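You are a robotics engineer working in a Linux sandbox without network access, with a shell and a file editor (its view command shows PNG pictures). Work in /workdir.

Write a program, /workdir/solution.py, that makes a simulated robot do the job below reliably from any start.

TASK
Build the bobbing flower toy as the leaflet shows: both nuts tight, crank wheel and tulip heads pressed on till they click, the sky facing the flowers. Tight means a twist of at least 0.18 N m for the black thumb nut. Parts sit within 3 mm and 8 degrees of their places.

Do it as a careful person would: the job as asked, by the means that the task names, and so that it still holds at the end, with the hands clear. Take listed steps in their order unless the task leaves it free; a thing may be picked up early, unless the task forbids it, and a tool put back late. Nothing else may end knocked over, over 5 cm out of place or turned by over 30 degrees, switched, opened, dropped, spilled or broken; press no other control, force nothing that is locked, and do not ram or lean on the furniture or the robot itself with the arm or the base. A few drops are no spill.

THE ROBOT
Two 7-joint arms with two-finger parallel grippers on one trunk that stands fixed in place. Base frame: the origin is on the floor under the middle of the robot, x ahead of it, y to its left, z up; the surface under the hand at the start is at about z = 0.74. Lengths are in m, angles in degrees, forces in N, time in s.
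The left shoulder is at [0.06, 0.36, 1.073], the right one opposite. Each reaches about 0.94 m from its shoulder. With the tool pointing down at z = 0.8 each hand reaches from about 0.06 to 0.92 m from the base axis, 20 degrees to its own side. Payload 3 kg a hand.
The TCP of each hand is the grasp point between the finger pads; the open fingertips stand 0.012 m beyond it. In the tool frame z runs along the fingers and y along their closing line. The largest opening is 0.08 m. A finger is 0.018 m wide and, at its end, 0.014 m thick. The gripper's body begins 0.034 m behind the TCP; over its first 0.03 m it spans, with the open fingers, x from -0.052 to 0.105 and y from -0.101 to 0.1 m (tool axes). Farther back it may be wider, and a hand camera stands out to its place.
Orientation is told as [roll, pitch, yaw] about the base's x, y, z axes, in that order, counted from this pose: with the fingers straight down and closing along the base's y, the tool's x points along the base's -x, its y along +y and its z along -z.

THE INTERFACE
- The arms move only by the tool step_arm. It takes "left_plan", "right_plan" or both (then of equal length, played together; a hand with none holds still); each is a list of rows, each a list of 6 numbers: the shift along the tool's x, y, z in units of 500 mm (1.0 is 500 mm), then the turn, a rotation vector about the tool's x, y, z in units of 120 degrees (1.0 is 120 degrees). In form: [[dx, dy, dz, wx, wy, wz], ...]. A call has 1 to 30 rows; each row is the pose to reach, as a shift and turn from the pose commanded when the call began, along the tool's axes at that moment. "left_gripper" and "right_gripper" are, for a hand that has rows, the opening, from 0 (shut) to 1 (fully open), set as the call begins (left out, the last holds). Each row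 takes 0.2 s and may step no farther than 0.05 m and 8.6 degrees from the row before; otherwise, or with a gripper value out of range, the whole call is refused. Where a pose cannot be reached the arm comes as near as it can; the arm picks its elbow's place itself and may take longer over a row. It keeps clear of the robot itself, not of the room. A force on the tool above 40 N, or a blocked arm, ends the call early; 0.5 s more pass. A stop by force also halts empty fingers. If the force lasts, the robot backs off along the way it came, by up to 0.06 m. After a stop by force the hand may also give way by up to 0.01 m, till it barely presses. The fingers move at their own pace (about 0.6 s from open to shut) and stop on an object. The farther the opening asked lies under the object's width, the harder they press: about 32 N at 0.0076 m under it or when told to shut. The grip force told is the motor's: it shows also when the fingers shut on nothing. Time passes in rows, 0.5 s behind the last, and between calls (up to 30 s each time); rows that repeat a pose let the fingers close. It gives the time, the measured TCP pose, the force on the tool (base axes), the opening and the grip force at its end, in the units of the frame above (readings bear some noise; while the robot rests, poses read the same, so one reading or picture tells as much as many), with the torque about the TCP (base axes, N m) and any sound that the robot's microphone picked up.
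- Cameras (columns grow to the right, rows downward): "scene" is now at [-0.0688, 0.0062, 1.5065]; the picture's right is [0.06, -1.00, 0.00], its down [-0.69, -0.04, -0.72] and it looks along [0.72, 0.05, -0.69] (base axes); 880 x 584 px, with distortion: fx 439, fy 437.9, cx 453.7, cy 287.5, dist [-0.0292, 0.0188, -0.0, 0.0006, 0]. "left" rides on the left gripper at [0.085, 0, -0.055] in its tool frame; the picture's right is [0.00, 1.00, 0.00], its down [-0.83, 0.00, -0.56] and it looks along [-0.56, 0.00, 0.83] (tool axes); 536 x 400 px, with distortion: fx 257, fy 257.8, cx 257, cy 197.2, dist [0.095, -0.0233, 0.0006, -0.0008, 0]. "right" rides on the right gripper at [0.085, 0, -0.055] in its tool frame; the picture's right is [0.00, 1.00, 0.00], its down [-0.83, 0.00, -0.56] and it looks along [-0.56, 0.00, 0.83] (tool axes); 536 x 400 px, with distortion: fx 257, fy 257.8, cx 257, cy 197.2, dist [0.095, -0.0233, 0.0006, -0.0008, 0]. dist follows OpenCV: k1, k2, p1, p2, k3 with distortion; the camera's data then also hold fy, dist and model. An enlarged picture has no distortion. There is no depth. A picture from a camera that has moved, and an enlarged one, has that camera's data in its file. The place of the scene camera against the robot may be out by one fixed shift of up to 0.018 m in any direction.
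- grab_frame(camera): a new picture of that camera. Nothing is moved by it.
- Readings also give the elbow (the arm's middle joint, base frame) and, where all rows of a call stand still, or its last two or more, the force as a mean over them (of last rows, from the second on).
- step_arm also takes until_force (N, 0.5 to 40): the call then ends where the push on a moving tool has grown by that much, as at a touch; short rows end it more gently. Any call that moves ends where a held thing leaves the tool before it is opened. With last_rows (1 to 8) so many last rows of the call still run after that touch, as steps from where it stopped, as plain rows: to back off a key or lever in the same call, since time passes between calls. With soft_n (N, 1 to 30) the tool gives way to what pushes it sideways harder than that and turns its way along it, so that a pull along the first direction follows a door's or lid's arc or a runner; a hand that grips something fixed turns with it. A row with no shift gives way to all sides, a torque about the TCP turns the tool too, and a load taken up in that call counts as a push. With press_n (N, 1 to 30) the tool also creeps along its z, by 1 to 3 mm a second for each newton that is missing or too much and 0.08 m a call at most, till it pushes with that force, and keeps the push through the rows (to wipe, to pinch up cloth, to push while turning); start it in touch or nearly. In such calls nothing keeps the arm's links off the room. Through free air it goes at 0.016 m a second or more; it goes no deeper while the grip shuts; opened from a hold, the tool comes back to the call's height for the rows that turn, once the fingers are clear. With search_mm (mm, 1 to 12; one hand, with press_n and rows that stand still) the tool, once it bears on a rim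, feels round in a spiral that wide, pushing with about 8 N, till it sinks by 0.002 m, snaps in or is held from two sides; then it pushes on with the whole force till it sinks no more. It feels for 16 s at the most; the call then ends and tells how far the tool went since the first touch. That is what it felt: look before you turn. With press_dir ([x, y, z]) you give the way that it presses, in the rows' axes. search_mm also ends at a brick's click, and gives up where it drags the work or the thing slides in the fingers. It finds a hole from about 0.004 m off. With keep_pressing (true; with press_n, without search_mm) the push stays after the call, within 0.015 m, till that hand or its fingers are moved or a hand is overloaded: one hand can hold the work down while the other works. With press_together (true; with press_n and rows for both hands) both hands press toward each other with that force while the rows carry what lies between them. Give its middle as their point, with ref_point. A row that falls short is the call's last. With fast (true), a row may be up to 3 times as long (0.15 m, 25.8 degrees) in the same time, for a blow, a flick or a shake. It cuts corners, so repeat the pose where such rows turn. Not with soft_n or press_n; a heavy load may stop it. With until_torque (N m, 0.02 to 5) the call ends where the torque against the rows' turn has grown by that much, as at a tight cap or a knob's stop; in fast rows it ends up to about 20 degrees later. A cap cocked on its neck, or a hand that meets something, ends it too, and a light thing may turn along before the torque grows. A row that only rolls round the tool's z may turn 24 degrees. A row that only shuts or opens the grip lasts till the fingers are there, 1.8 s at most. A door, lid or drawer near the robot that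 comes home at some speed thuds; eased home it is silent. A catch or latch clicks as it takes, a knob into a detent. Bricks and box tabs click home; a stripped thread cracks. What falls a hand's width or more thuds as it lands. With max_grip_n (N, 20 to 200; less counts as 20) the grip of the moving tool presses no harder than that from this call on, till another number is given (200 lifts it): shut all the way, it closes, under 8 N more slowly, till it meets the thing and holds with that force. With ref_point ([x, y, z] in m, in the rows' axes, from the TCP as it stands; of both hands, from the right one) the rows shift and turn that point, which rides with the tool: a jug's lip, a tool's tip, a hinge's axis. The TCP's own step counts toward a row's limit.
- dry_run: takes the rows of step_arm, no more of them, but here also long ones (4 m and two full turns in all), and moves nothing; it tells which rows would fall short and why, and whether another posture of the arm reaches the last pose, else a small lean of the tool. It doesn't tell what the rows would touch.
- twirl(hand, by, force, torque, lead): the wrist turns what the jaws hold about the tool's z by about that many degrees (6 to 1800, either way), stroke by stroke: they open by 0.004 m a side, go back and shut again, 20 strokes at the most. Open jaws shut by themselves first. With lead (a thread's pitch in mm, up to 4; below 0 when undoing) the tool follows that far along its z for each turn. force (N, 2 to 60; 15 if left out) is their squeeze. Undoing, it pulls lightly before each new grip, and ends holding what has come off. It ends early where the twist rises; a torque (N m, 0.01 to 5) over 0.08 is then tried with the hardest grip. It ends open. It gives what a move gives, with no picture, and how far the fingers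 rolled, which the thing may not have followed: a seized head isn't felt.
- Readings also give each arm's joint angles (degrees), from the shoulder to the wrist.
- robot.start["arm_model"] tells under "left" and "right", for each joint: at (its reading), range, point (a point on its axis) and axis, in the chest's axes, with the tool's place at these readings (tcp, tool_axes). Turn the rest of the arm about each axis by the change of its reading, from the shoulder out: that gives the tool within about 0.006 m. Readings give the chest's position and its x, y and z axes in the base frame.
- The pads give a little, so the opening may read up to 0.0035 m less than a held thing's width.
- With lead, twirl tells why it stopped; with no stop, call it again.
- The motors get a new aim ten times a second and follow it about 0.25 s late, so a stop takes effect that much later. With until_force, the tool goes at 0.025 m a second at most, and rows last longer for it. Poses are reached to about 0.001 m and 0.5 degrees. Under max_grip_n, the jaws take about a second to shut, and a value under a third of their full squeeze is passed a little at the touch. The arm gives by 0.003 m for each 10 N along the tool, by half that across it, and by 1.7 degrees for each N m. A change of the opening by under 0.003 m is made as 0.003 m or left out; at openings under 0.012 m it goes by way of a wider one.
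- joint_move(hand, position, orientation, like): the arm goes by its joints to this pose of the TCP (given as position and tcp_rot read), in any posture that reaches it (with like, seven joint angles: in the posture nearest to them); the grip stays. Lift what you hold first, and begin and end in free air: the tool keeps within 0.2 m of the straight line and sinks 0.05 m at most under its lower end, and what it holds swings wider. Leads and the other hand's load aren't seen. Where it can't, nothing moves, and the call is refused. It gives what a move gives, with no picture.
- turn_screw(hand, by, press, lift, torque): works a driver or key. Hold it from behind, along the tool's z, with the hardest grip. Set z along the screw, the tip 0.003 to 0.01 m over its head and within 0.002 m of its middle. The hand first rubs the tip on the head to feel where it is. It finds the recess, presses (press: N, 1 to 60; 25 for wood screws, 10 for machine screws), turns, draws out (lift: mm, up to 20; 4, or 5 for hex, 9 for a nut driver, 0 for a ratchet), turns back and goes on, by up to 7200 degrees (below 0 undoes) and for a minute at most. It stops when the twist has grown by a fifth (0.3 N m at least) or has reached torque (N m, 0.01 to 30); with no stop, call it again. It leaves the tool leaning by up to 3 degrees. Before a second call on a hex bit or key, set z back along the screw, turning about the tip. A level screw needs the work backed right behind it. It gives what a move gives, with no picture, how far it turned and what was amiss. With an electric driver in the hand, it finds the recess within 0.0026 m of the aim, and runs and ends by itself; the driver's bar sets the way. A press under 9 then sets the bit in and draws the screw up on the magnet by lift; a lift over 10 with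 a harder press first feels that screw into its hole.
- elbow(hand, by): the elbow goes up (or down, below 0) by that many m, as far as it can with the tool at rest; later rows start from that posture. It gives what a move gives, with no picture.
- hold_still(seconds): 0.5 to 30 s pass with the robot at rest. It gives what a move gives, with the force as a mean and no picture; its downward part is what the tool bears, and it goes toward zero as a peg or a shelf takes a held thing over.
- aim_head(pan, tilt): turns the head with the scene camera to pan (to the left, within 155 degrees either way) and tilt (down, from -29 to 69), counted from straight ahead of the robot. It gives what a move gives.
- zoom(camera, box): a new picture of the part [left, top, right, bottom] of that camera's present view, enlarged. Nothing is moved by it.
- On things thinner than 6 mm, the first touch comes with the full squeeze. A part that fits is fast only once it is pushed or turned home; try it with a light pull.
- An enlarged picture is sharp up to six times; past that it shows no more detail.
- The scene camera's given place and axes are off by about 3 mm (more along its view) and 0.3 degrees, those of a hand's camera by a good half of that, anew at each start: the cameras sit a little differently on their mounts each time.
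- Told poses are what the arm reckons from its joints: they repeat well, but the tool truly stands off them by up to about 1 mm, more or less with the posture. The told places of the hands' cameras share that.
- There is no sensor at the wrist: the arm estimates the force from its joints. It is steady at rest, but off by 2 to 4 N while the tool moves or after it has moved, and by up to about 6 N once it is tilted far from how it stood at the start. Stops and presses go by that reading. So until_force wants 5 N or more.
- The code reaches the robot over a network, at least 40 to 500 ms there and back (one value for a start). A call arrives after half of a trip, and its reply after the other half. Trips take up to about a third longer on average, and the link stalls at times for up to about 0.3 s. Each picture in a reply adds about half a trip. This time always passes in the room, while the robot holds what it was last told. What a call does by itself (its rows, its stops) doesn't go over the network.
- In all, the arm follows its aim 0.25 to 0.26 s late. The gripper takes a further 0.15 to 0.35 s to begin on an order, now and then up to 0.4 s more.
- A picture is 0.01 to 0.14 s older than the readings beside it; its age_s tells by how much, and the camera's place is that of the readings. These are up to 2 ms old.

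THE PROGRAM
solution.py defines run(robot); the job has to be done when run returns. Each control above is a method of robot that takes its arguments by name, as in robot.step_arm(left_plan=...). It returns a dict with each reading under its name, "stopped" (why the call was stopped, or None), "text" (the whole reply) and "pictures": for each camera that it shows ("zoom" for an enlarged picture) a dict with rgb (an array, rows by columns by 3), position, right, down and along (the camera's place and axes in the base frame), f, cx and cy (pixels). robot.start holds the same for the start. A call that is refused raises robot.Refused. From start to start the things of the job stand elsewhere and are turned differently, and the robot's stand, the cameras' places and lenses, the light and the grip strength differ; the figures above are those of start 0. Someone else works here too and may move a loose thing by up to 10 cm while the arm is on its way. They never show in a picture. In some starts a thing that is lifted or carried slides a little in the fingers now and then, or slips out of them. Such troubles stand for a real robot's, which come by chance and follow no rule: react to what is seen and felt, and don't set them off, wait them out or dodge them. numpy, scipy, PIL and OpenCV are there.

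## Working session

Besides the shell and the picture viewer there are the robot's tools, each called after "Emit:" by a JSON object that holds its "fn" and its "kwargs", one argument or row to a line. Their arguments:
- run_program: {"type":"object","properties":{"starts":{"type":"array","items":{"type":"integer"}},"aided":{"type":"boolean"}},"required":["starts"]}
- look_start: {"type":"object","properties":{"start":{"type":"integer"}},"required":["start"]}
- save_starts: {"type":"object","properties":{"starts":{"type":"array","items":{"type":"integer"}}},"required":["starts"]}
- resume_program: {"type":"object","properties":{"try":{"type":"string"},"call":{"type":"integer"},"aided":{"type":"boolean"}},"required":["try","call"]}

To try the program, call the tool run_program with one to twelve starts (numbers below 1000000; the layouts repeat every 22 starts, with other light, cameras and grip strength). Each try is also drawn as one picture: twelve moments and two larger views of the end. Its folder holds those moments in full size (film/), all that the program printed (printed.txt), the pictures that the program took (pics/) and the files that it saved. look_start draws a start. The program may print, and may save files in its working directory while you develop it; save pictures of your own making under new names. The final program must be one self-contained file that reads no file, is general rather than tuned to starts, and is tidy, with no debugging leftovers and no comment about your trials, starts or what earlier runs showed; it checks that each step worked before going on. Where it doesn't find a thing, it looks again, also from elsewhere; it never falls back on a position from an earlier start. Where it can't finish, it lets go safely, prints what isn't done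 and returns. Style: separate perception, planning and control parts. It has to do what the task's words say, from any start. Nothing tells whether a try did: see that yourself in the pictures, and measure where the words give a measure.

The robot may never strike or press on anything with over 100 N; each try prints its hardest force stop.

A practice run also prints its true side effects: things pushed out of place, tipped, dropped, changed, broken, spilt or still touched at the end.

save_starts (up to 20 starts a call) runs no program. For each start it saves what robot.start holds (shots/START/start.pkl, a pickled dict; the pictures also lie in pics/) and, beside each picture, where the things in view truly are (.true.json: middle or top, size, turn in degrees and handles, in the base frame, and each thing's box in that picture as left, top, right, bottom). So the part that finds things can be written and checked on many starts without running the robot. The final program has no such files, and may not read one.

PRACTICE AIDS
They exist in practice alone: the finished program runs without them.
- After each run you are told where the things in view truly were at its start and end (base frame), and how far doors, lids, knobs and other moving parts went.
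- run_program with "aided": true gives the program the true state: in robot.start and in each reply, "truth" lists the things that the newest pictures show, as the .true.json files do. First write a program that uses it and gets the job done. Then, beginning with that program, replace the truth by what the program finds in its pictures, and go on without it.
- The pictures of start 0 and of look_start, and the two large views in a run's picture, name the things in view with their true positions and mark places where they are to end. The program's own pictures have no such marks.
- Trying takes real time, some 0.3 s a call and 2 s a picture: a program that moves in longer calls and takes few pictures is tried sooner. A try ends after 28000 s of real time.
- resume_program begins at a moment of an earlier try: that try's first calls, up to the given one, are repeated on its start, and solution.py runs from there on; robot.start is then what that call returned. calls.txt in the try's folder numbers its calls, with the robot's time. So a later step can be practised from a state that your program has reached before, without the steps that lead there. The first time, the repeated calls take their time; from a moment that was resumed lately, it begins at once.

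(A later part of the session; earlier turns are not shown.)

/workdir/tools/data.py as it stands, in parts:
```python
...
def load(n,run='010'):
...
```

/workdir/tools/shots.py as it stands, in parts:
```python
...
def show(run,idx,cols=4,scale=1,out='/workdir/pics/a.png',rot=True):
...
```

```bash
cd /workdir && cat src/25_things.py src/30_vision.py src/35_world.py src/50_planning.py
```

```text
class Kind:
    """A sort of part.

    rests:  the ways it can lie on a table, each with the turn (degrees) after which it looks the same again.
    twins:  the motions that leave it as good as it was.
    holds:  where two fingers can take it: (point in mm, closing line, width in mm, cost)."""

    def __init__(self, name, shape, rests=((np.eye(4), 180),), twins=(np.eye(4),), holds=()):
        self.name, self.shape, self.twins, self.holds = name, shape, twins, holds
        self.rests = [(self.on_table(T), period) for T, period in rests]

    def on_table(self, T):
        points, middle = apply(T, self.shape.quads.reshape(-1, 3)), apply(T, self.shape.middle)
        return shift(-middle[0], -middle[1], TABLE - points[:, 2].min()) @ T


def spins(axis, step):
    return [turn(axis, angle) for angle in range(0, 360, step)]


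def round_holds(heights, width, costs):
    return [((0, 0, z), T[:3, 0], width, cost) for z, cost in zip(heights, costs) for T in spins(Z, 15)[:12]]


def stem_kind(name, length):
    return Kind(name, stem_shape(length), [(turn(Y, 90 + 190 / (length - 45)), 360), (turn(Y, 85.7), 360)], spins(Z, 15),
                round_holds([length - 10, length - 18, length - 27], 7.7, [0.5, 0.1, 0]))


def tulip_kind(name, paint):
    return Kind(name, tulip_shape(paint), [(STANDING, 72), (turn(X, 180), 72), (turn(Y, 75), 360), (turn(Y, 105), 360)],
                spins(Z, 15), round_holds([14, 18], 33.4, [0, 0.3]))


STANDING = np.eye(4)
BASE = Kind("base", base_shape(), [(STANDING, 360)],
            holds=[((92 * side, 20 * side, 85), T[:3, 0], 6, 0) for side in SIDES for T in spins(Z, 15)[:12]])
WALL = Kind("wall", wall_shape(), [(STANDING, 180), (turn(Y, 90), 360), (turn(X, 90), 360)], spins(Z, 180),
            [((0, 0, z), Y, 56, cost) for z, cost in ((58, 0), (66, 0.2), (74, 0.6), (40, 0.5))]
            + [((0, 18 * side, z), X, 12, cost) for side in SIDES for z, cost in ((60, 0.5), (68, 0.7), (74, 1))])
CAMSHAFT = Kind("camshaft", camshaft_shape(), [(turn(X, angle), 360) for angle in (0, 60, 120, 180, 240, 300)],
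                spins(X, 15), [((x, 0, 0), T[:3, 1], 10, 0) for x in (-26, 26) for T in spins(X, 15)[:12]])
DECK = Kind("deck", deck_shape(), [(STANDING, 180), (turn(X, 90), 360)], spins(Z, 180),
            [((x, 0, z), Y, 56, abs(x) / 40 + z / 10) for x in (-20, 0, 20) for z in (10, 12, 14)])
NUT = Kind("nut", nut_shape(), [(STANDING, 45), (turn(X, 90) @ turn(Z, 22.5), 180)],
           [T @ flip for T in spins(Z, 15) for flip in (STANDING, turn_about((0, 0, 8 * MM), turn(X, 180)))],
           round_holds([8, 10.5, 13, 15], 27, [0, 0.1, 0.6, 1.2]))
CRANK = Kind("crank wheel", crank_shape(),
             [(turn(X, angle), 360) for angle in (0, 90, 180, 270)] + [(turn(Y, -90), 360), (turn(Y, 60), 360)],
             spins(X, 45), [(apply(T, (x, 0, z)), T[:3, 1], 48, abs(z) / 10 + abs(x - 9) / 10)
                            for T in spins(X, 45)[:4] for x in (9, 13) for z in (-4, 0, 4)])
LEAF = Kind("leaf pair", leaf_shape(), [(STANDING, 180), (turn(X, 180), 180), (turn(X, 90), 360)], spins(Z, 180),
            round_holds([7.5, 10.5, 13, 15], 17.8, [0, 0.1, 0.6, 1.2]))
TOADSTOOL = Kind("toadstool", toadstool_shape(), [(turn(Y, 69), 360), (turn(Y, 150), 360), (STANDING, 1)], spins(Z, 15),
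                 round_holds([34], 34, [0]) + round_holds([24], 14, [0]))
FENCE = Kind("fence", fence_shape(), [(turn(X, 90), 360), (STANDING, 180)], spins(Z, 180))
SKY = Kind("sky", sky_shape(), [(turn(X, 90), 360), (turn(X, -90), 360)])
STEMS = [stem_kind("medium stem", 122), stem_kind("long stem", 146), stem_kind("short stem", 100)]
TULIPS = [tulip_kind("red tulip", RED), tulip_kind("yellow tulip", YELLOW), tulip_kind("purple tulip", PURPLE)]

# The holders that the kit comes in, and what stands where in them.
RACKS = [
    (Kind("cradle", cradle_shape(), [(STANDING, 360)]), [(CAMSHAFT, at_mm(0, 0, 32.8))]),
    (Kind("wall rack", block_shape(170, 76, 22), [(STANDING, 360)]),
     [(WALL, at_mm(-59, 0, 8)), (WALL, at_mm(-1, 0, 8)), (CRANK, at_mm(43.3, 0, 32))]),
    (Kind("sky rack", block_shape(200, 99.5, 22), [(STANDING, 360)]),
     [(FENCE, at_mm(0, -27.3, 8)), (SKY, at_mm(0, 28, 8) @ turn(X, -3.8))]),
    (Kind("stem rack", block_shape(190, 49.6, 34), [(STANDING, 360)]),
     [(TOADSTOOL, at_mm(-69, 0, 20)), (STEMS[1], at_mm(-23, 0, 8)), (STEMS[2], at_mm(23, 0, 8)),
      (STEMS[0], at_mm(69, 0, 8))]),
]
LOOSE = [DECK, *TULIPS, NUT, NUT, LEAF, LEAF, LEAF]


class Thing:
    """One thing on the table. It rides on its parent: a rack, the toy, a hand or nothing."""

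    def __init__(self, kind, local=None, parent=None):
        self.kind, self.shape, self.local, self.parent = kind, kind.shape, local, parent

    @property
    def known(self):
        return self.local is not None and (not isinstance(self.parent, Thing) or self.parent.known)

    @property
    def pose(self):
        return self.local if self.parent is None else self.parent.pose @ self.local

    @pose.setter
    def pose(self, T):
        self.local = T if self.parent is None else inverse(self.parent.pose) @ T

    @property
    def middle(self):
        return apply(self.pose, self.shape.middle)

    def attach(self, parent, pose=None):
        pose = self.pose if pose is None else pose
        self.parent = parent
        self.pose = pose

    def rides_on(self, other):
        return self is other or self.parent is other or (isinstance(self.parent, Thing) and self.parent.rides_on(other))


# ======================================================================================================
# Perception
# ======================================================================================================

class Palette:
    """Tells for each colour how likely it is to be each of the paints, after balancing on the table's colour."""

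    # paint: (log red over green, log blue over green, log brightness over the table's), and their spreads
    SAMPLES = [
        (CLOTH, (-0.20, 0.15, 0.0), (0.09, 0.09, 0.6)),
        (WOOD, (0.28, -0.35, 0.0), (0.13, 0.14, 0.5)),
        (DARK, (0.0, 0.0, -1.2), (0.2, 0.2, 0.45)),
        (GREEN, (-0.6, -0.7, -0.3), (0.25, 0.25, 0.6)),
        (BLUE, (-0.6, 0.7, -0.1), (0.2, 0.2, 0.6)),
        (ORANGE, (0.7, -0.9, 0.0), (0.15, 0.3, 0.5)),
        (RED, (1.0, 0.0, -0.2), (0.3, 0.15, 0.6)),
        (YELLOW, (0.15, -1.3, 0.1), (0.12, 0.4, 0.6)),
        (PURPLE, (0.5, 0.9, -0.4), (0.2, 0.3, 0.6)),
        (WHITE, (0.0, 0.0, 0.4), (0.07, 0.07, 0.45)),
        (AZURE, (-0.4, 0.25, 0.35), (0.09, 0.09, 0.4)),
    ]

    def __init__(self, cloth):
        levels = np.arange(64) * 4 + 1.5
        colours = np.stack(np.meshgrid(levels, levels, levels, indexing="ij"), axis=-1).reshape(-1, 3)
        reference = np.exp([self.SAMPLES[0][1][0], 0, self.SAMPLES[0][1][1]])
        features = self.features(colours * (reference / np.asarray(cloth) * 100))
        odds = np.zeros((PLAIN + 1, len(colours)), np.float32)
        for paint, mean, spread in self.SAMPLES:
            far = (((features - mean) / spread) ** 2).sum(axis=1)
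            odds[paint] += (1 + far / 10) ** -6.5 / np.prod(spread)
        self.table = odds / (odds.sum(axis=0) + 0.02)

    @staticmethod
    def features(rgb):
        r, g, b = np.log(rgb.T + 6.0)
        return np.column_stack([r - g, b - g, np.log(rgb.mean(axis=1) + 6.0) - np.log(106.0)])

    def chance(self, paint, rgb):
        level = np.clip(rgb, 0, 255).astype(np.int32) >> 2
        return self.table[paint, (level[..., 0] << 12) + (level[..., 1] << 6) + level[..., 2]]


class View:
    """One picture with its camera, and the hands as they stood in it."""

    def __init__(self, picture, camera, palette, correction, slack, hands):
        self.rgb = cv2.GaussianBlur(np.asarray(picture["rgb"], np.float32), (0, 0), 0.7)
        self.size = np.array(self.rgb.shape[1::-1])
        self.origin = np.asarray(picture["position"], float) + correction
        self.axes = np.array([picture["right"], picture["down"], picture["along"]], float)
        self.focal = float(picture["f"])
        self.middle = np.array([picture["cx"], picture["cy"]], float)
        self.camera, self.palette, self.slack, self.hands = camera, palette, slack, hands

    def project(self, points):
        local = (points - self.origin) @ self.axes.T
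        depth = np.maximum(local[..., 2], 1e-3)
        return local[..., :2] * (self.focal / depth[..., None]) + self.middle, depth

    def rays(self, pixels):
        """Directions through the pixels, scaled to unit depth."""
        flat = (np.asarray(pixels, float) - self.middle) / self.focal
        return flat @ self.axes[:2] + self.axes[2]

    def on_level(self, pixels, z):
        rays = self.rays(pixels)
        return self.origin + rays * ((z - self.origin[2]) / np.minimum(rays[..., 2:], -1e-6))

    def shows(self, pixels, margin=3):
        return np.all((pixels > margin) & (pixels < self.size - 1 - margin), axis=-1)

    def colours(self, pixels):
        return cv2.remap(self.rgb, pixels.astype(np.float32), None, cv2.INTER_LINEAR, borderMode=cv2.BORDER_REPLICATE)

    def chances(self, paint):
        return self.palette.chance(paint, self.rgb)


def cast(view, placed, pixels):
    """Depth, paint and owner of what each pixel would show of the placed shapes; -1 where it shows none."""
    depth, paint, owner = np.full(len(pixels), np.inf), np.full(len(pixels), -1), np.full(len(pixels), -1)
    rays = view.rays(pixels)
    for index, (shape, T) in enumerate(placed):
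        eye, local = apply(inverse(T), view.origin), rays @ T[:3, :3]
        toward = shape.middle - eye
        along = unit(local) @ toward
        near = np.flatnonzero((toward @ toward - along ** 2 < shape.radius ** 2) & (along > -shape.radius))
        faces = np.flatnonzero(((shape.centre - eye) * shape.normal).sum(axis=1) < -1e-9)
        if not len(near) or not len(faces):
            continue
        spokes = shape.quads[faces] - eye
        planes = np.cross(spokes, np.roll(spokes, -1, axis=1))
        inside = np.ones((len(near), len(faces)), bool)
        for k in range(4):
            inside &= local[near] @ planes[:, k].T <= 1e-15
        ray, face = np.nonzero(inside)
        ray, face = near[ray], faces[face]
        slope = np.minimum((local[ray] * shape.normal[face]).sum(axis=1), -1e-9)
        far = ((shape.centre[face] - eye) * shape.normal[face]).sum(axis=1) / slope
        far = far + shape.inlay[face] * 0.0015 / slope
        order = np.argsort(-far)
        order = order[far[order] < depth[ray[order]]]
        depth[ray[order]], paint[ray[order]], owner[ray[order]] = far[order], shape.paint[face[order]], index
    return depth, paint, owner


class Outline:
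    """Points on the visible paint borders of a shape, with their normals in the picture pointing away from it."""

    def __init__(self, view, shape, T, others=(), count=160):
        eye = apply(inverse(T), view.origin)
        front = np.append(((shape.centre - eye) * shape.normal).sum(axis=1) < 0, False)[shape.sides]
        paints = np.append(shape.paint, -1)[shape.sides]
        ends, depth = view.project(apply(T, shape.edges))
        border = (front[:, 0] != front[:, 1]) | (front[:, 0] & (paints[:, 0] != paints[:, 1]))
        length = np.linalg.norm(ends[:, 1] - ends[:, 0], axis=1) * (border & (depth.min(axis=1) > 0.01))
        total = np.cumsum(np.minimum(length, 3000))
        marks = np.arange(0.5, total[-1], 2.0)
        edge = np.searchsorted(total, marks)
        part = 1 - (total[edge] - marks) / np.minimum(length[edge], 3000)
        points = shape.edges[edge, 0] + (shape.edges[edge, 1] - shape.edges[edge, 0]) * part[:, None]
        pixels, depth = view.project(apply(T, points))
        chosen = np.flatnonzero(view.shows(pixels, 5))
        chosen = chosen[::1 + len(chosen) // (2 * count)]
        edge, part, points, pixels, depth = (a[chosen] for a in (edge, part, points, pixels, depth))
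        normal = unit(ends[edge, 1] - ends[edge, 0]) @ [[0, 1], [-1, 0]]
        probes = np.vstack([pixels - 0.4 * normal, pixels + 0.4 * normal])
        far, paint, owner = (a.reshape(2, -1) for a in cast(view, [(shape, T), *others], probes))
        inner = np.argmin(np.where(owner == 0, far, np.inf), axis=0)
        each = np.arange(len(edge))
        own, other = paint[inner, each], paint[1 - inner, each]
        good = (owner[inner, each] == 0) & (own != other) & (own != PLAIN) & (far.min(axis=0) > depth - 0.004)
        good &= np.where(owner[1 - inner, each] == 0, other != PLAIN, far[1 - inner, each] > depth - 0.001)
        self.edge, self.part, self.points = edge[good], part[good], points[good]
        self.pixels, self.depth = pixels[good], depth[good]
        self.normal = (normal * (1 - 2 * inner)[:, None])[good]
        self.own, self.other = own[good], np.where(other == PLAIN, -1, other)[good]

    def match(self, view, reach):
        """How far along its normal each point's border lies in the picture, and how plain the evidence is."""
        if not len(self.points):
            return np.zeros(0), np.zeros(0)
        span = int(np.clip(reach * view.focal / np.median(self.depth), 2, 70))
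        offsets = np.arange(-span - 3, span + 4)
        rgb = view.colours(self.pixels[:, None] + offsets[None, :, None] * self.normal[:, None])
        own = view.palette.chance(self.own[:, None], rgb)
        other = view.palette.chance(self.other[:, None], rgb)
        leaving = (own[:, :-6] + own[:, 1:-5] - own[:, 5:-1] - own[:, 6:]) / 2
        entering = (other[:, 5:-1] + other[:, 6:] - other[:, :-6] - other[:, 1:-5]) / 2
        evidence = np.clip(np.where(self.other[:, None] < 0, leaving, 0.6 * leaving + 0.4 * entering), 0, 1)
        root = np.sqrt(rgb + 4)
        slope = np.linalg.norm(root[:, 2:] - root[:, :-2], axis=2)
        before, here, after = slope[:, 1:-3], slope[:, 2:-2], slope[:, 3:-1]
        peak = (here >= before) & (here >= after)
        score = peak * evidence * np.sqrt(here) * np.exp(-(offsets[3:-3] / (span + 1.0)) ** 2)
        best = (np.arange(len(score)), score.argmax(axis=1))
        fine = (after[best] - before[best]) / np.maximum(2 * (2 * here[best] - before[best] - after[best]), 1e-6)
        strength = peak[best] * np.clip(evidence[best] * 2, 0, 1) * np.clip(here[best] / 0.4, 0, 1)
        return offsets[3:-3][best[1]] + np.clip(fine, -0.5, 0.5), strength


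class Guess:
    """A shape's pose as far as it is known: it may be off by these spreads (mm, degrees) in the given frame."""

    def __init__(self, shape, pose, frame, spread):
        self.shape, self.first, self.frame = shape, pose, frame
        self.spread = np.maximum(spread, 1e-3) * np.array([MM] * 3 + [np.pi / 180] * 3)
        self.change = np.zeros(6)
        self.support = self.points = 0

    @property
    def pose(self):
        return self.frame @ twist(self.change) @ inverse(self.frame) @ self.first


def fit(guesses, views, others=(), reach=0.004):
    """Moves the guesses till their outlines lie on the borders in the views; each camera may shift by its slack.

    Each guess gets its support: the share of its outline that was found in the pictures."""
    cameras = sorted({view.camera for view in views})
    slots = {camera: 6 * len(guesses) + 3 * k for k, camera in enumerate(cameras)}
    slack = {view.camera: view.slack for view in views}
    spread = np.concatenate([guess.spread for guess in guesses] + [[slack[camera]] * 3 for camera in cameras])
    state = np.concatenate([guess.change for guess in guesses] + [np.zeros(3 * len(cameras))])
    origins = [view.origin for view in views]

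    def take(state):
        for k, guess in enumerate(guesses):
            guess.change = state[6 * k:6 * k + 6]
        for view, origin in zip(views, origins):
            view.origin = origin + state[slots[view.camera]:][:3]

    def sight(reach):
        found = []
        for (k, guess), view in itertools.product(enumerate(guesses), views):
            rest = [(g.shape, g.pose) for g in guesses if g is not guess] + list(others) + view.hands
            outline = Outline(view, guess.shape, guess.pose, rest)
            offset, strength = outline.match(view, reach)
            if len(offset):
                found.append((k, view, outline, outline.pixels + offset[:, None] * outline.normal, strength))
        return found

    def misfit(k, view, outline, targets):
        """Distances (m) of the outline's points from their borders, their noise, and their derivatives."""
        guess = guesses[k]
        points = apply(guess.pose, outline.points)
        pixels, depth = view.project(points)
        across = outline.normal @ view.axes[:2]
        across -= np.outer(((pixels - view.middle) * outline.normal).sum(axis=1) / view.focal, view.axes[2])
        levers = points - apply(guess.frame, guess.change[:3])
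        rates = np.zeros((len(points), len(state)))
        rates[:, 6 * k:6 * k + 3] = across @ guess.frame[:3, :3]
        rates[:, 6 * k + 3:6 * k + 6] = np.cross(levers, across) @ guess.frame[:3, :3]
        rates[:, slots[view.camera]:slots[view.camera] + 3] = -across
        errors = ((pixels - targets) * outline.normal).sum(axis=1) * depth / view.focal
        return errors, np.hypot(0.5 * depth / view.focal, 0.00015), rates

    ladder = [reach]
    while ladder[-1] > 0.0012:
        ladder.append(ladder[-1] * 0.6)
    for rung in [reach] + ladder + [0.0008]:
        found = sight(rung)
        for narrowing in (0.6, 0.35, 0.2, 0.2):
            normal, pull = np.diag(spread ** -2.0), -state / spread ** 2
            for k, view, outline, targets, strength in found:
                errors, noise, rates = misfit(k, view, outline, targets)
                width = np.maximum(rung * narrowing, 1.5 * noise)
                weights = strength / (1 + (errors / width) ** 2) ** 2 / np.maximum(noise, width / 3) ** 2
                weights *= min(1.0, 50 / len(errors))
                normal += rates.T @ (rates * weights[:, None])
                pull -= rates.T @ (errors * weights)
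            state = state + np.linalg.solve(normal, pull)
            take(state)
    hits, counts = np.zeros(len(guesses)), np.zeros(len(guesses))
    for k, view, outline, targets, strength in found:
        errors, noise, _ = misfit(k, view, outline, targets)
        hits[k] += ((np.abs(errors) < 3 * noise) & (strength > 0.4)).sum()
        counts[k] += len(errors)
    for guess, hit, count in zip(guesses, hits, counts):
        guess.support, guess.points = hit / max(count, 20), int(count)
    for view, origin in zip(views, origins):
        view.origin = origin


def scan(view, shape, poses, offsets, blur, known=(), keep=4):
    """The likeliest distinct placements among the poses shifted by the offsets; known things are blanked out."""
    spread = blur * view.focal / np.median(view.project(apply(poses[0], shape.middle) + offsets)[1])
    maps = np.zeros((PLAIN + 1, *view.rgb.shape[:2]), np.float32)
    for paint in np.unique(shape.paint):
        chance = view.chances(paint)
        for other, T in known:
            pixels, depth = view.project(apply(T, other.quads[other.paint == paint]))
            for quad in pixels[depth.min(axis=1) > 0.01].round().astype(np.int32):
                cv2.fillConvexPoly(chance, quad, 0.0)
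        maps[paint] = cv2.GaussianBlur(chance, (0, 0), max(0.5 * spread, 0.6))

    def scores(outline, T, offsets, which):
        pixels = view.project(apply(T, outline.points[which]) + offsets[:, None])[0]
        total = 0
        for side in (1, -1):
            probe = pixels - side * max(spread, 1.5) * outline.normal[which]
            column, row = np.moveaxis(np.clip(probe + 0.5, 0, view.size - 1).astype(int), -1, 0)
            total = total + side * maps[outline.own[which], row, column] * view.shows(pixels)
        return total.mean(axis=1)

    found = []
    for T in poses:
        outline = Outline(view, shape, T, count=70)
        if len(outline.points) < 12:
            continue
        rough = scores(outline, T, offsets, slice(None, None, 1 + len(outline.points) // 16))
        likely = offsets[np.argsort(-rough)[:400]]
        fine = scores(outline, T, likely, slice(None))
        found += [(fine[k], shift(likely[k]) @ T) for k in np.argsort(-fine)[:40]]
    best = []
    for score, T in sorted(found, key=lambda item: -item[0]):
        corners = apply(T, shape.corners)
        if all(np.linalg.norm(corners[:, None] - apply(B, shape.corners), axis=2).min(axis=1).max()
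               > max(4 * blur, 0.5 * shape.radius * (shape.radius < 0.04)) for _, B in best):
            best.append((score, T))
            if len(best) == keep:
                break
    return best


class World:
    """Where everything is believed to be."""

    def __init__(self):
        self.base = Thing(BASE)
        self.racks = [Thing(kind) for kind, _ in RACKS]
        racked = [Thing(kind, T, rack) for rack, (_, contents) in zip(self.racks, RACKS) for kind, T in contents]
        self.things = [self.base, *self.racks, *racked, *[Thing(kind) for kind in LOOSE]]

    def of_kind(self, kind):
        return [thing for thing in self.things if thing.kind is kind]

    def placed(self, without=()):
        return [(thing.shape, thing.pose) for thing in self.things if thing.known and thing not in without]

    def group(self, root):
        """The root with all that rides on it."""
        return [thing for thing in self.things if thing.rides_on(root) and thing.local is not None]

    def group_shape(self, root):
        def within(thing):
            return np.eye(4) if thing is root else within(thing.parent) @ thing.local

        return joined([(thing.shape, within(thing)) for thing in self.group(root)])


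FLAT = (15, 15, 0.6, 0.2, 0.2, 20)   # spreads of a thing that stands on the table
FREE = (15, 15, 8, 20, 20, 20)       # spreads of a thing that has fallen


def level(point):
    return shift(point)


def search(shape, rests, views, centre, half, known, spread=FLAT, yaws=None):
    """The best guess of a shape that rests in one of the given ways within half (x, y) of the centre."""
    step = float(np.clip(shape.radius / 8, 0.003, 0.005))
    step_turn = float(np.clip(np.degrees(2 * step / shape.radius), 4, 15))
    offsets = grid(steps(-half[0], half[0], step), steps(-half[1], half[1], step), [0])
    poses = [shift(centre[0], centre[1], 0) @ turn(Z, yaw) @ T for T, period in rests
             for yaw in (np.arange(0, period, step_turn) if yaws is None else yaws)]
    guesses = []
    for score, T in scan(views[0], shape, poses, offsets, step, known):
        if score > 0.1 and (not guesses or score > 0.6 * guesses[0].score):
            guess = Guess(shape, T, level(apply(T, shape.middle)), spread)
            guess.score = score
            fit([guess], views, known, 1.5 * step)
            guesses.append(guess)
    return max(guesses, key=lambda guess: guess.support + guess.score, default=None)


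# ======================================================================================================
# Planning
# ======================================================================================================

DOWN = np.diag([-1.0, 1.0, -1.0, 1.0])
SHOULDERS = {"left": np.array([0.06, 0.36, 1.073]), "right": np.array([0.06, -0.36, 1.073])}
MIDDLE_ROLL = {"left": -45.0, "right": 45.0}
LONGEST_STRETCH = 0.708
WIDEST_ROLL = 150.0
EYE = np.array([0.085, 0.0, -0.055])
EYE_AXES = np.array([[0.0, 1.0, 0.0], [-0.8261, 0.0, -0.5635], [-0.5635, 0.0, 0.8261]])


def tool_pose(position, yaw=0.0, lean=0.0, toward=None):
    """The tool turned by yaw from straight down, with its fingers leaning out toward a heading."""
    toward = yaw if toward is None else toward
    return shift(position) @ turn(Z, toward) @ turn(Y, -lean) @ turn(Z, yaw - toward) @ DOWN


def wrist(hand, T):
    """How far the arm is stretched (m) and its last joint is rolled from mid-range (degrees) at a tool pose."""
    back = (SHOULDERS[hand] - at(T) + 0.207 * T[:3, 2]) @ T[:3, :3]
    return float(np.hypot(np.hypot(back[0], back[1]) - 0.088, back[2])), wrap(heading(back) - MIDDLE_ROLL[hand])


def reaches(hand, T):
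    stretch, roll = wrist(hand, T)
    return 0.3 < stretch < LONGEST_STRETCH and abs(roll) < WIDEST_ROLL


def swing_and_yaw(T):
    swing = turn_onto(-Z, T[:3, 2])
    return turn_vector(swing), heading((inverse(swing) @ T @ DOWN)[:3, 0])


def glide(hand, start, goal, step, step_turn=7.5):
    """Poses along a straight line to the goal, yawing the way round that the wrist's range allows."""
    (swing0, yaw0), (swing1, yaw1) = swing_and_yaw(start), swing_and_yaw(goal)
    swept = wrap(heading(at(goal) - SHOULDERS[hand]) - heading(at(start) - SHOULDERS[hand]))
    about = wrist(hand, goal)[1] - wrist(hand, start)[1] + swept
    yawed = about + wrap(yaw1 - yaw0 - about)
    count = int(np.ceil(max(norm(at(goal) - at(start)) / step, (abs(yawed) + norm(swing1 - swing0)) / step_turn, 1)))
    poses = []
    for s in np.arange(1, count + 1) / count:
        swing = swing0 + s * (swing1 - swing0)
        poses.append(shift(at(start) + s * (at(goal) - at(start))) @ turn(swing, norm(swing))
                     @ turn(Z, yaw0 + s * yawed) @ DOWN)
    return poses
```

```bash
cd /workdir && cat dev/build.py dev/survey.py dev/s1.py dev/s2.py tools/data.py tools/ba.py tools/mont.py tools/shots.py; cat /tmp/t8.py; ls runs; ls shots/0 shots/0/pics
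```

```text
"""usage: build.py [hook]  -> concatenates src/*.py into flower.py (importable) and solution.py (plus a dev hook)"""
import glob,sys
def text(): return ''.join(open(f).read() for f in sorted(glob.glob('/workdir/src/[0-9]*.py')))
if __name__=='__main__':
    t=text(); open('/workdir/dev/flower.py','w').write(t)
    if len(sys.argv)>1:
        for h in sys.argv[1:]:
            if h!='final': t+='\n\n'+open(f'/workdir/dev/{h}.py').read()
        open('/workdir/solution.py','w').write(t)
import pickle
class Bot:
    def __init__(s,robot): s.r=robot; s.st=robot.start; s.shots=[]; s.log=open('log.txt','w')
    def call(s,name,**k):
        r=getattr(s.r,name)(**k)
        if 'left_position' in r: s.st=r
        if r.get('stopped') and 'as much as was asked' not in r['stopped']: print(name,'stopped:',r['stopped'][:150])
        s.log.write(f"{name} { {a:b for a,b in k.items() if 'plan' not in a} }\n{r['text']}\n\n"); s.log.flush()
        return r
    def pose(s,h):
        T=shift(s.st[h+'_position']); T[:3,:3]=Rotation.from_euler('xyz',s.st[h+'_tcp_rot'],degrees=True).as_matrix(); return T@DOWN
    def go(s,h,G,step=.04,grip=None,**k):
        if grip is not None: k[h+'_gripper']=grip/.08
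        P=glide(h,s.pose(h),G,step)
        while P:
            A=inverse(s.pose(h)); rows=[list(np.r_[at(A@p)/.5,turn_vector(A@p)/120]) for p in P[:20]]; P=P[20:]
            r=s.call('step_arm',**{h+'_plan':rows},**k)
        return r
    def grip(s,h,w,**k): return s.call('step_arm',**{h+'_plan':[[0]*6],h+'_gripper':w/.08},**k)
    def snap(s,c,X=None,mag=1,tag='',box=None):
        if c=='scene':
            ref=s.call('grab_frame',camera='scene')['pictures']['scene']
            pos,ax,f,cx,cy,W,H=ref['position'],np.array([ref['right'],ref['down'],ref['along']]),ref['f'],ref['cx'],ref['cy'],880,584
        else:
            T=s.pose(c); pos=apply(T,EYE); ax=EYE_AXES@T[:3,:3].T; f,cx,cy,W,H=257,257,197.2,536,400
        if box is None:
            d=ax@(np.array(X)-pos); u=cx+f*d[0]/d[2]; v=cy+f*d[1]/d[2]; w,h=W/mag/2,H/mag/2
            u=np.clip(u,w,W-w); v=np.clip(v,h,H-h); box=[int(round(u-w)),int(round(v-h)),int(round(u+w)),int(round(v+h))]
        p=s.call('zoom',camera=c,box=box)['pictures']['zoom']
        s.shots.append(dict(p,cam=c,tag=tag,tools={h:s.pose(h) for h in('left','right')},openings={h:s.st[h+'_opening'] for h in('left','right')},joints={h:s.st[h+'_joint angles'] for h in('left','right')}))
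    def view(s,h,X,dist,yaw,look,size,tag,off=20):
        T=tool_pose([0,0,0],yaw,look-off); d=apply(turn(Z,yaw),[np.sin(np.radians(look)),0,-np.cos(np.radians(look))])
        T=shift(np.array(X)-dist*d-apply(T,EYE))@T
        if not reaches(h,T): s.log.write(f'unreachable {tag}\n'); return
        if abs(s.pose(h)[2,3]-T[2,3])>.02 or norm(at(T)-at(s.pose(h)))>.1:
            s.go(h,shift(0,0,max(0,.97-s.pose(h)[2,3]))@s.pose(h)); s.go(h,shift(0,0,max(0,.97-T[2,3]))@T)
        s.go(h,T,until_force=20) if T[2,3]<.9 else s.go(h,T)
        s.call('hold_still',seconds=.7); s.snap(h,X,float(np.clip(536/(257*size/dist),1,6)),tag)
    def save(s,**k): pickle.dump(dict(shots=s.shots,**k),open('shots.pkl','wb'))
def truth(b):
    T=b.call('grab_frame',camera='scene')['truth']; return T['things'] if isinstance(T,dict) else T
def run(robot):
    b=Bot(robot)
    P={'left':tool_pose([.40,.55,1.0]),'right':tool_pose([.40,-.55,1.0])}
    for h in P: b.go(h,P[h])
    TR=truth(b); D={t['name']:np.array(t['centre']) for t in TR}
    b.snap('scene',[.72,.03,.78],2,'all'); b.snap('scene',[.75,.25,.78],4,'l'); b.snap('scene',[.72,.03,.78],4,'m'); b.snap('scene',[.75,-.2,.78],4,'r')
    B=D['crank toy base']*[1,1,0]+[0,0,.76]
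    for h,sg in(('left',1),('right',-1)):
        b.go(h,tool_pose([.58,.5*sg,.88]))
        for o in(.08,.03):
            b.grip(h,o); b.call('hold_still',seconds=.7); b.snap(h,apply(b.pose(h),[0,0,.004]),1.6 if o>.05 else 3,'fingers')
        b.grip(h,.08)
        for dist,yaw,look in((.3,0,30),(.22,0,45),(.3,-sg*80,35),(.25,-sg*40,25),(.35,sg*30,40),(.3,-sg*60,50)): b.view(h,B,dist,yaw,look,.36,'base')
        for yaw,look in((0,20),(-sg*70,40)):
            b.view(h,D['green deck'],.22,yaw,look,.3,'deck'); b.view(h,D['camshaft'],.24,yaw,look,.3,'camshaft')
        if h=='left':
            W=np.mean([t['centre'] for t in TR if t['name']=='blue side wall'],0)+[0,-.03,0]
            for yaw,look in((0,30),(-70,50),(70,45)): b.view(h,W,.22,yaw,look,.22,'wall')
            for yaw,look in((0,55),(-35,55),(20,40)): b.view(h,D['sky board']-[.03,0,.02],.36,yaw,look,.36,'sky'); b.snap(h,D['white fence'],4,'fence')
        else:
            for yaw,look in((0,60),(35,55),(-20,45)): b.view(h,D['short green stem']+[0,.023,.015],.27,yaw,look,.26,'stems'); b.snap(h,D['red toadstool'],6,'toadstool')
            for yaw,look in((0,30),(50,50)):
                b.view(h,[.79,-.23,.755],.22,yaw,look,.26,'tulips')
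                b.view(h,D['black thumb nut'],.16,yaw,look,.06,'nut'); b.view(h,D['leaf pair'],.16,yaw,look,.07,'leaf')
        b.go(h,shift(0,0,.1)@b.pose(h)); b.go(h,P[h])
    b.save(truth=TR)
def run(robot):
    b=Bot(robot)
    P={'left':tool_pose([.45,.55,1.0]),'right':tool_pose([.45,-.55,1.0])}
    for h in P: b.go(h,P[h])
    for h,sg in(('left',1),('right',-1)):
        b.go(h,tool_pose([.58,.5*sg,.88])); b.call('hold_still',seconds=.7); b.snap(h,apply(b.pose(h),[0,0,.004]),1.6,'fingers'); b.go(h,P[h])
    def showit(h,tag,size,dz,yaws,hy=0):
        o='left' if h=='right' else 'right'; sg=1 if o=='left' else -1
        C=np.array([.62,-.06*sg,1.0])
        for y in yaws:
            b.go(h,tool_pose(C,y,hy))
            for look in(90,120):
                b.view(o,C+[0,0,dz],.24,-70*sg,look,size,tag,off=40)
            b.snap(h,C+[0,0,dz],3,tag)
        b.go(o,P[o])
    def job(h,tag,G,w,size,dz,yaws,hy=0):
        up=shift(0,0,.12)@G
        b.go(h,shift(0,0,1.0-G[2,3])@G,grip=w); b.go(h,up); b.go(h,G,until_force=15); b.grip(h,0); print(tag,b.st[h+'_opening'])
        b.call('hold_still',seconds=.7); b.snap(h,at(G),3,tag)
        b.go(h,shift(0,0,1.0-G[2,3])@G); showit(h,tag,size,dz,yaws,hy)
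        b.go(h,shift(0,0,1.0-G[2,3])@G); b.go(h,up); b.go(h,shift(0,0,.001)@G,until_force=10); b.grip(h,w); b.go(h,shift(0,0,1.0-G[2,3])@G); b.go(h,P[h])
    job('right','nut',tool_pose([.627,-.156,.756]),.045,.07,-.005,[-20,60])
    job('right','tulip',tool_pose([0.8091,-0.1677,.765]),.05,.08,-.008,[-20,60])
    job('right','toadstool',tool_pose([.867,-.118,.796],0,35),.046,.11,-.012,[-20],35)
    job('left','crank',tool_pose([0.6252,0.2440,.778],-95),.065,.11,-.005,[20,-150])
    b.save()
import sys,pickle; sys.path.insert(0,'/workdir/tools')
from ba import *
def load(n,run='010'):
    d=pickle.load(open(f'/workdir/runs/{run}_start{n}/shots.pkl','rb')); S=d['shots']; pal={}
    for s in S:
        if s['cam'] not in pal:
            if s['cam']=='scene':
                v=View(s,'scene',None,0,0,[]); c=v.colours(v.project(grid(steps(.53,.9,.02),steps(-.45,.5,.02),[.74]))[0][None])[0]
            else: c=s['rgb'][:,150:380].reshape(-1,3)
            pal[s['cam']]=Palette(np.median(c,0)); pal[s['cam']].cloth=np.median(c,0)
    return S,pal,d.get('truth')
def tp(TR,name,k=0):
    t=[t for t in TR if t['name']==name][k]
    return shift(t['centre'][0],t['centre'][1],t['foot_top_z'][0])@turn(Z,t['yaw'])
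import models0 as m
np.set_printoptions(suppress=True,linewidth=150,precision=2)
FING=m.finger(dict(m.finger.P,z0=-2.85,y0=9.43,y1=9.45,o0=14.44,o1=14.3,w0=9.15)); FOFF=at_mm(-.45,0,-2.4)
def fingers(K,o): return [(FING,K@FOFF@turn(Z,a)@shift(0,o/2,0)) for a in(0,180)]
def views(n,run='010'):
    S,pal,TR=load(n,run); mount={}; V=[]
    for s in S:
        h=s['cam']
        if h=='scene': v=View(s,h,pal[h],np.zeros(3),.015,[])
        else:
            K=s['tools'][h]; v=View(s,h,pal[h],np.zeros(3),.0003,[]); v.axes=EYE_AXES@K[:3,:3].T
            if h not in mount:
                v.origin=apply(K,EYE); sh=Shape(*[]) if 0 else None
                st=lambda f:[(T,apply(K,EYE+f*MM),v.axes) for _,T in fingers(K,s['openings'][h])]
                _,f=adjust(lambda P:FING,{},[],[v,v],np.zeros(3),st,reaches=(.006,.004,.002,.001,.0006),verbose=False); mount[h]=f*MM
            v.origin=apply(K,EYE+mount[h]); v.hands=fingers(K,s['openings'][h])
        v.tag=s['tag']; v.tools=s['tools']; V.append(v)
    return V,TR,mount
def place(sh,V,T0,yaws=(0,),half=.01,step=.002,spread=(10,10,.5,.2,.2,10),others=()):
    off=grid(steps(-half,half,step),steps(-half,half,step),[0])
    T=scan(V[0],sh,[T0@turn(Z,y) for y in yaws],off,step,keep=1)[0][1]
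    g=Guess(sh,T,shift(at(T)),spread); fit([g],V,others,.003); return g
def dims(model,free,groups,sig=(5,5,.7,.3,.3,5),P=None,reaches=(.002,.0015,.001,.0008),others=None):
    "groups: list of (views, T). every view may shift by .3mm"
    obs=[v for V,T in groups for v in V]; o0=[(v.origin.copy(),v.axes) for v in obs]; gi=[i for i,(V,T) in enumerate(groups) for v in V]; G=len(groups)
    def setup(e): return [(groups[g][1]@six(e[6*g:6*g+6]),o+e[6*G+3*i:6*G+3*i+3]*MM,a) for i,(g,(o,a)) in enumerate(zip(gi,o0))]
    s=np.r_[np.tile(sig,G),np.full(3*len(obs),.3)]
    P,e=adjust(model,P or model.P,free,obs,np.zeros(len(s)),setup,prior=lambda e:e/s*2,reaches=reaches,others=(lambda i:others[gi[i]]) if others else (lambda i:[]))
    ims=[overlay(v,[(model(P),st[0])],others=others[gi[i]] if others else ()) for i,(v,st) in enumerate(zip(obs,setup(e)))]
    for v,(o,a) in zip(obs,o0): v.origin=o
    return P,[groups[g][1]@six(e[6*g:6*g+6]) for g in range(G)],ims
import sys; sys.path.insert(0,'/workdir/dev'); sys.path.insert(0,'/workdir/tools')
from flower import *
from scipy.optimize import least_squares
from PIL import Image, ImageDraw
from mont import mont
def overlay(view,placed,reach=.001,scale=1,others=(),flip=None,text=''):
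    im=np.clip(view.rgb,0,255).astype('u1'); im=cv2.resize(im,None,fx=scale,fy=scale,interpolation=cv2.INTER_CUBIC)
    for i,(sh,T) in enumerate(placed):
        o=Outline(view,sh,T,[p for j,p in enumerate(placed) if j!=i]+list(others)+view.hands,250)
        off,st=o.match(view,reach)
        for p,n,d,s in zip(o.pixels,o.normal,off,st):
            c=(0,255,0) if s>.4 and abs(d)<1.5 else (255,255,0) if s>.4 else (255,0,255)
            q=((p+.5)*scale-.5)*16
            cv2.circle(im,(int(q[0]),int(q[1])),14,c,-1,cv2.LINE_AA,4)
    if (view.axes[1]@Z>0 or view.axes[0]@Y>.3) if flip is None else flip: im=im[::-1,::-1]
    im=Image.fromarray(np.ascontiguousarray(im)); ImageDraw.Draw(im).text((3,3),text,fill=(255,255,0))
    return im
def adjust(model,P,free,obs,extra0,setup,prior=None,reaches=(.002,.0012,.0008,.0006),others=lambda i:[],verbose=True):
    """obs: list of views; setup(extra)-> list over obs of (T_body, origin, axes). Fits params `free` and extra."""
    P=dict(P); x=np.r_[[P[k] for k in free],extra0].astype(float); x0=x.copy(); nf=len(free)
    def mk(x): return model(dict(P,**dict(zip(free,x[:nf]))))
    for reach in reaches:
        sh=mk(x); M=[]
        for i,(v,(T,o,ax)) in enumerate(zip(obs,setup(x[nf:]))):
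            v.origin,v.axes=o,ax
            ol=Outline(v,sh,T,others(i)+v.hands,300); d,s=ol.match(v,reach); k=s>.4
            M.append((ol.edge[k],ol.part[k],(ol.pixels+d[:,None]*ol.normal)[k],ol.normal[k]))
        def res(x):
            sh=mk(x); r=[]
            for v,(T,o,ax),(e,t,q,n) in zip(obs,setup(x[nf:]),M):
                v.origin,v.axes=o,ax
                p,z=v.project(apply(T,sh.edges[e,0]+(sh.edges[e,1]-sh.edges[e,0])*t[:,None]))
                r.append(((p-q)*n).sum(1)*z/v.focal*1000/np.hypot(.1,400*z/v.focal))
            r.append((x[:nf]-x0[:nf])/2)
            if prior: r.append(prior(x[nf:]))
            return np.concatenate(r)
        s=least_squares(res,x,loss='cauchy',f_scale=max(1,reach*1500),max_nfev=12,diff_step=None,x_scale=1.0); x=s.x
    r=res(x)
    if verbose: print('n',len(r),'median |r|',np.round(np.median(np.abs(r)),2),{k:round(float(v),2) for k,v in zip(free,x[:nf])})
    return dict(P,**dict(zip(free,x[:nf]))),x[nf:]
def six(e): return twist(np.r_[np.asarray(e[:3])*MM,np.radians(e[3:6])])
import sys
from PIL import Image
def mont(fs,out,cols=2,scale=1.0,crop=None,rot=False):
    ims=[Image.open(f).convert('RGB') if isinstance(f,str) else f for f in fs]
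    if crop: ims=[im.crop(crop) for im in ims]
    if rot: ims=[im.rotate(180) for im in ims]
    ims=[im.resize((int(im.size[0]*scale),int(im.size[1]*scale)),Image.LANCZOS) for im in ims]
    w=max(i.size[0] for i in ims);h=max(i.size[1] for i in ims)
    W=Image.new('RGB',(cols*w,((len(ims)+cols-1)//cols)*h))
    for i,im in enumerate(ims): W.paste(im,((i%cols)*w,(i//cols)*h))
    W.save(out)
if __name__=='__main__':
    mont(sys.argv[4:],sys.argv[1],int(sys.argv[2]),float(sys.argv[3]))
import sys,pickle; sys.path.insert(0,'/workdir/tools')
from mont import mont
from PIL import Image, ImageDraw
def show(run,idx,cols=4,scale=1,out='/workdir/pics/a.png',rot=True):
    S=pickle.load(open(f'/workdir/runs/{run}/shots.pkl','rb'))
    S=S['shots'] if isinstance(S,dict) else S
    ims=[]
    for i in idx:
        im=Image.fromarray(S[i]['rgb'])
        if rot and S[i]['cam']!='scene': im=im.rotate(180)
        ImageDraw.Draw(im).text((3,3),f"{i} {S[i]['tag']}",fill=(255,255,0)); ims.append(im)
    mont(ims,out,cols,scale)
import sys; sys.path.insert(0,'/workdir/tools')
from data import *
import time,pickle
out=[]; W={}
for n in (1,4,5,8,9,10):
    V,TR,mt=views(n); w=World(); v=V[0]; t=time.time(); v.slack=1e-4; msg=[]
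    for th in [t for t in w.things if t.parent is None]:
        sh=w.group_shape(th) if th in w.racks else th.shape
        g=search(sh,th.kind.rests[:1],[v],(.75,.03),(.25,.48),w.placed())
        if g: th.pose=g.pose
        msg.append(f'{th.kind.name[:6]} {g.score:.2f}/{g.support:.2f}' if g else th.kind.name+' -')
        if th is w.base:
            hv=[x for x in V if x.tag=='base'][:2]
            g=search(sh,[(shift(0,0,.74),0)],hv,at(th.pose),(.025,.025),[],yaws=[heading(th.pose[:3,0])]); th.pose=g.pose
            g=Guess(sh,th.pose,th.pose,[0]*6); v.slack=.015; gh=Guess(sh,th.pose,shift(at(th.pose)),(15,15,15,0,0,0))
            T=scan(v,sh,[th.pose],grid(steps(-.03,.03,.003),steps(-.03,.03,.003),[0]),.003,keep=1)[0][1]
            v.slack=1e-4; gh=Guess(sh,T,shift(at(T)),(15,15,8,0,0,1)); fit([gh],[v,V[2]],(),.005); c=at(th.pose)-at(gh.pose); msg.append(str(c*1000))
            for x in V[:4]: x.origin=x.origin+c
    print(n,round(time.time()-t,1),' | '.join(msg))
    out.append(overlay(v,w.placed(),.002,flip=False).crop((40,100,840,460))); W[n]=[t.pose if t.known else None for t in w.things]
pickle.dump(W,open('/tmp/W.pkl','wb'))
mont(out,'/workdir/pics/a.png',2)
003_start0
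004_start1
004_start10
004_start11
004_start12
004_start2
004_start3
004_start4
004_start5
004_start6
004_start7
004_start8
004_start9
005_start0
006_start0
007_start0
008_start101
008_start102
008_start103
008_start104
008_start105
008_start106
009_start102
009_start106
009_start107
009_start108
009_start109
009_start110
009_start111
009_start112
009_start113
009_start114
009_start115
009_start116
010_start1
010_start10
010_start4
010_start5
010_start8
010_start9
011_start0
shots/0:
pics
start.pkl

shots/0/pics:
000_left.json
000_left.png
000_left.true.json
000_right.json
000_right.png
000_right.true.json
000_scene.json
000_scene.png
000_scene.true.json
```

View /workdir/start0/pics/000_scene.png

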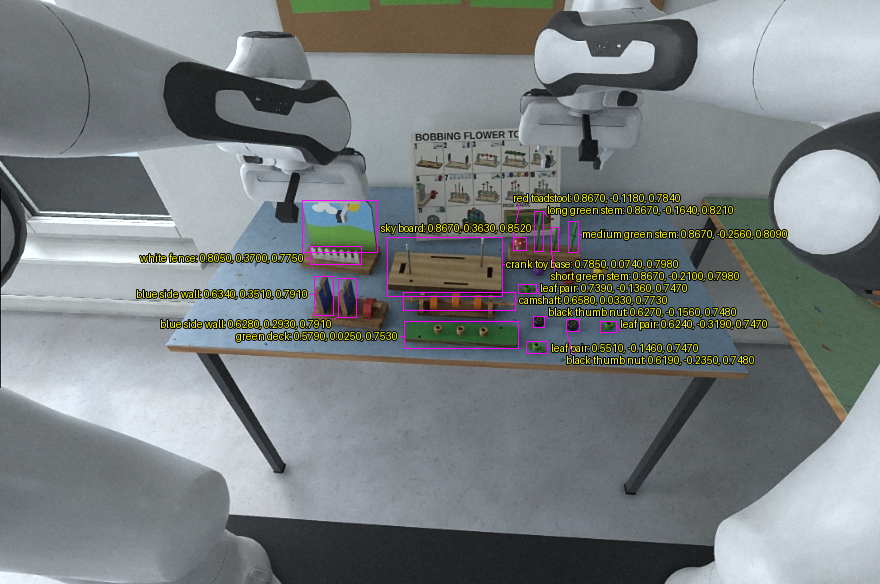

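```bash
cd /workdir && python -c "
import json
d=json.load(open('shots/0/pics/000_scene.true.json'))
print(type(d), d.keys() if isinstance(d,dict) else '')
for t in (d['things'] if isinstance(d,dict) else d): print({k:v for k,v in t.items() if k!='box'})
" | cut -c1-400; ls pics; cat runs/011_start0/calls.txt | head -20; ls runs/011_start0
```

```text
<class 'dict'> dict_keys(['time_s', 'things'])
{'name': 'crank toy base', 'centre': [0.785, 0.074, 0.798], 'size': [0.29, 0.132, 0.117], 'yaw': -91.0, 'tilt': 0, 'foot_top_z': [0.74, 0.857]}
{'name': 'blue side wall', 'centre': [0.634, 0.351, 0.791], 'size': [0.012, 0.056, 0.086], 'yaw': -95.0, 'tilt': 0, 'foot_top_z': [0.748, 0.834]}
{'name': 'blue side wall', 'centre': [0.628, 0.293, 0.791], 'size': [0.012, 0.056, 0.086], 'yaw': -95.0, 'tilt': 0, 'foot_top_z': [0.748, 0.834]}
{'name': 'camshaft', 'centre': [0.658, 0.033, 0.773], 'size': [0.041, 0.043, 0.268], 'yaw': 99.0, 'tilt': 90, 'foot_top_z': [0.753, 0.794]}
{'name': 'green deck', 'centre': [0.579, 0.025, 0.753], 'size': [0.256, 0.056, 0.026], 'yaw': -91.0, 'tilt': 0, 'foot_top_z': [0.74, 0.766]}
{'name': 'medium green stem', 'centre': [0.867, -0.256, 0.809], 'size': [0.015, 0.015, 0.122], 'yaw': -90.0, 'tilt': 0, 'foot_top_z': [0.748, 0.87]}
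{'name': 'leaf pair', 'centre': [0.739, -0.136, 0.747], 'size': [0.048, 0.018, 0.015], 'yaw': -75.0, 'tilt': 0, 'foot_top_z': [0.74, 0.755]}
{'name': 'long green stem', 'centre': [0.867, -0.164, 0.821], 'size': [0.015, 0.015, 0.146], 'yaw': -90.0, 'tilt': 0, 'foot_top_z': [0.748, 0.894]}
{'name': 'leaf pair', 'centre': [0.551, -0.146, 0.747], 'size': [0.048, 0.018, 0.015], 'yaw': -109.0, 'tilt': 0, 'foot_top_z': [0.74, 0.755]}
{'name': 'short green stem', 'centre': [0.867, -0.21, 0.798], 'size': [0.015, 0.015, 0.1], 'yaw': -90.0, 'tilt': 0, 'foot_top_z': [0.748, 0.848]}
{'name': 'leaf pair', 'centre': [0.624, -0.319, 0.747], 'size': [0.048, 0.018, 0.015], 'yaw': -56.0, 'tilt': 0, 'foot_top_z': [0.74, 0.755]}
{'name': 'red toadstool', 'centre': [0.867, -0.118, 0.784], 'size': [0.034, 0.034, 0.048], 'yaw': -90.0, 'tilt': 0, 'foot_top_z': [0.76, 0.808]}
{'name': 'white fence', 'centre': [0.805, 0.37, 0.775], 'size': [0.132, 0.006, 0.054], 'yaw': -97.0, 'tilt': 0, 'foot_top_z': [0.748, 0.802]}
{'name': 'sky board', 'centre': [0.867, 0.363, 0.852], 'size': [0.19, 0.006, 0.207], 'yaw': -97.0, 'tilt': 4, 'foot_top_z': [0.749, 0.956]}
{'name': 'black thumb nut', 'centre': [0.627, -0.156, 0.748], 'size': [0.027, 0.027, 0.016], 'yaw': -71.0, 'tilt': 0, 'foot_top_z': [0.74, 0.756]}
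{'name': 'black thumb nut', 'centre': [0.619, -0.235, 0.748], 'size': [0.027, 0.027, 0.016], 'yaw': -107.0, 'tilt': 0, 'foot_top_z': [0.74, 0.756]}
b.png
m0.png
m1.png
1 2.3 s step_arm
2 6.2 s step_arm
3 8.0 s step_arm
4 9.4 s hold_still
5 9.6 s zoom
6 12.2 s step_arm
7 14.8 s step_arm
8 16.2 s hold_still
9 16.5 s zoom
10 18.4 s step_arm
11 22.1 s step_arm
12 24.4 s step_arm
13 29.9 s step_arm
14 31.8 s step_arm
15 33.3 s hold_still
16 33.5 s zoom
17 35.8 s step_arm
18 37.2 s step_arm
19 38.9 s step_arm
20 42.8 s step_arm
calls.txt
film
film.png
log.txt
pics
printed.txt
shots.pkl
solution.py
```

```bash
cd /workdir && python -c "
import sys; sys.path.insert(0,'tools')
from shots import *
S=pickle.load(open('runs/010_start5/shots.pkl','rb'))['shots']
print([(i,s['cam'],s['tag'],s['rgb'].shape) for i,s in enumerate(S)][:8])
show('010_start5',[0,1,2,3],2,1)
"
```

```text
[(0, 'scene', 'all', (580, 880, 3)), (1, 'scene', 'l', (580, 880, 3)), (2, 'scene', 'm', (580, 880, 3)), (3, 'scene', 'r', (580, 880, 3)), (4, 'left', 'fingers', (396, 536, 3)), (5, 'left', 'fingers', (396, 536, 3)), (6, 'left', 'base', (396, 536, 3)), (7, 'left', 'base', (396, 536, 3))]
```

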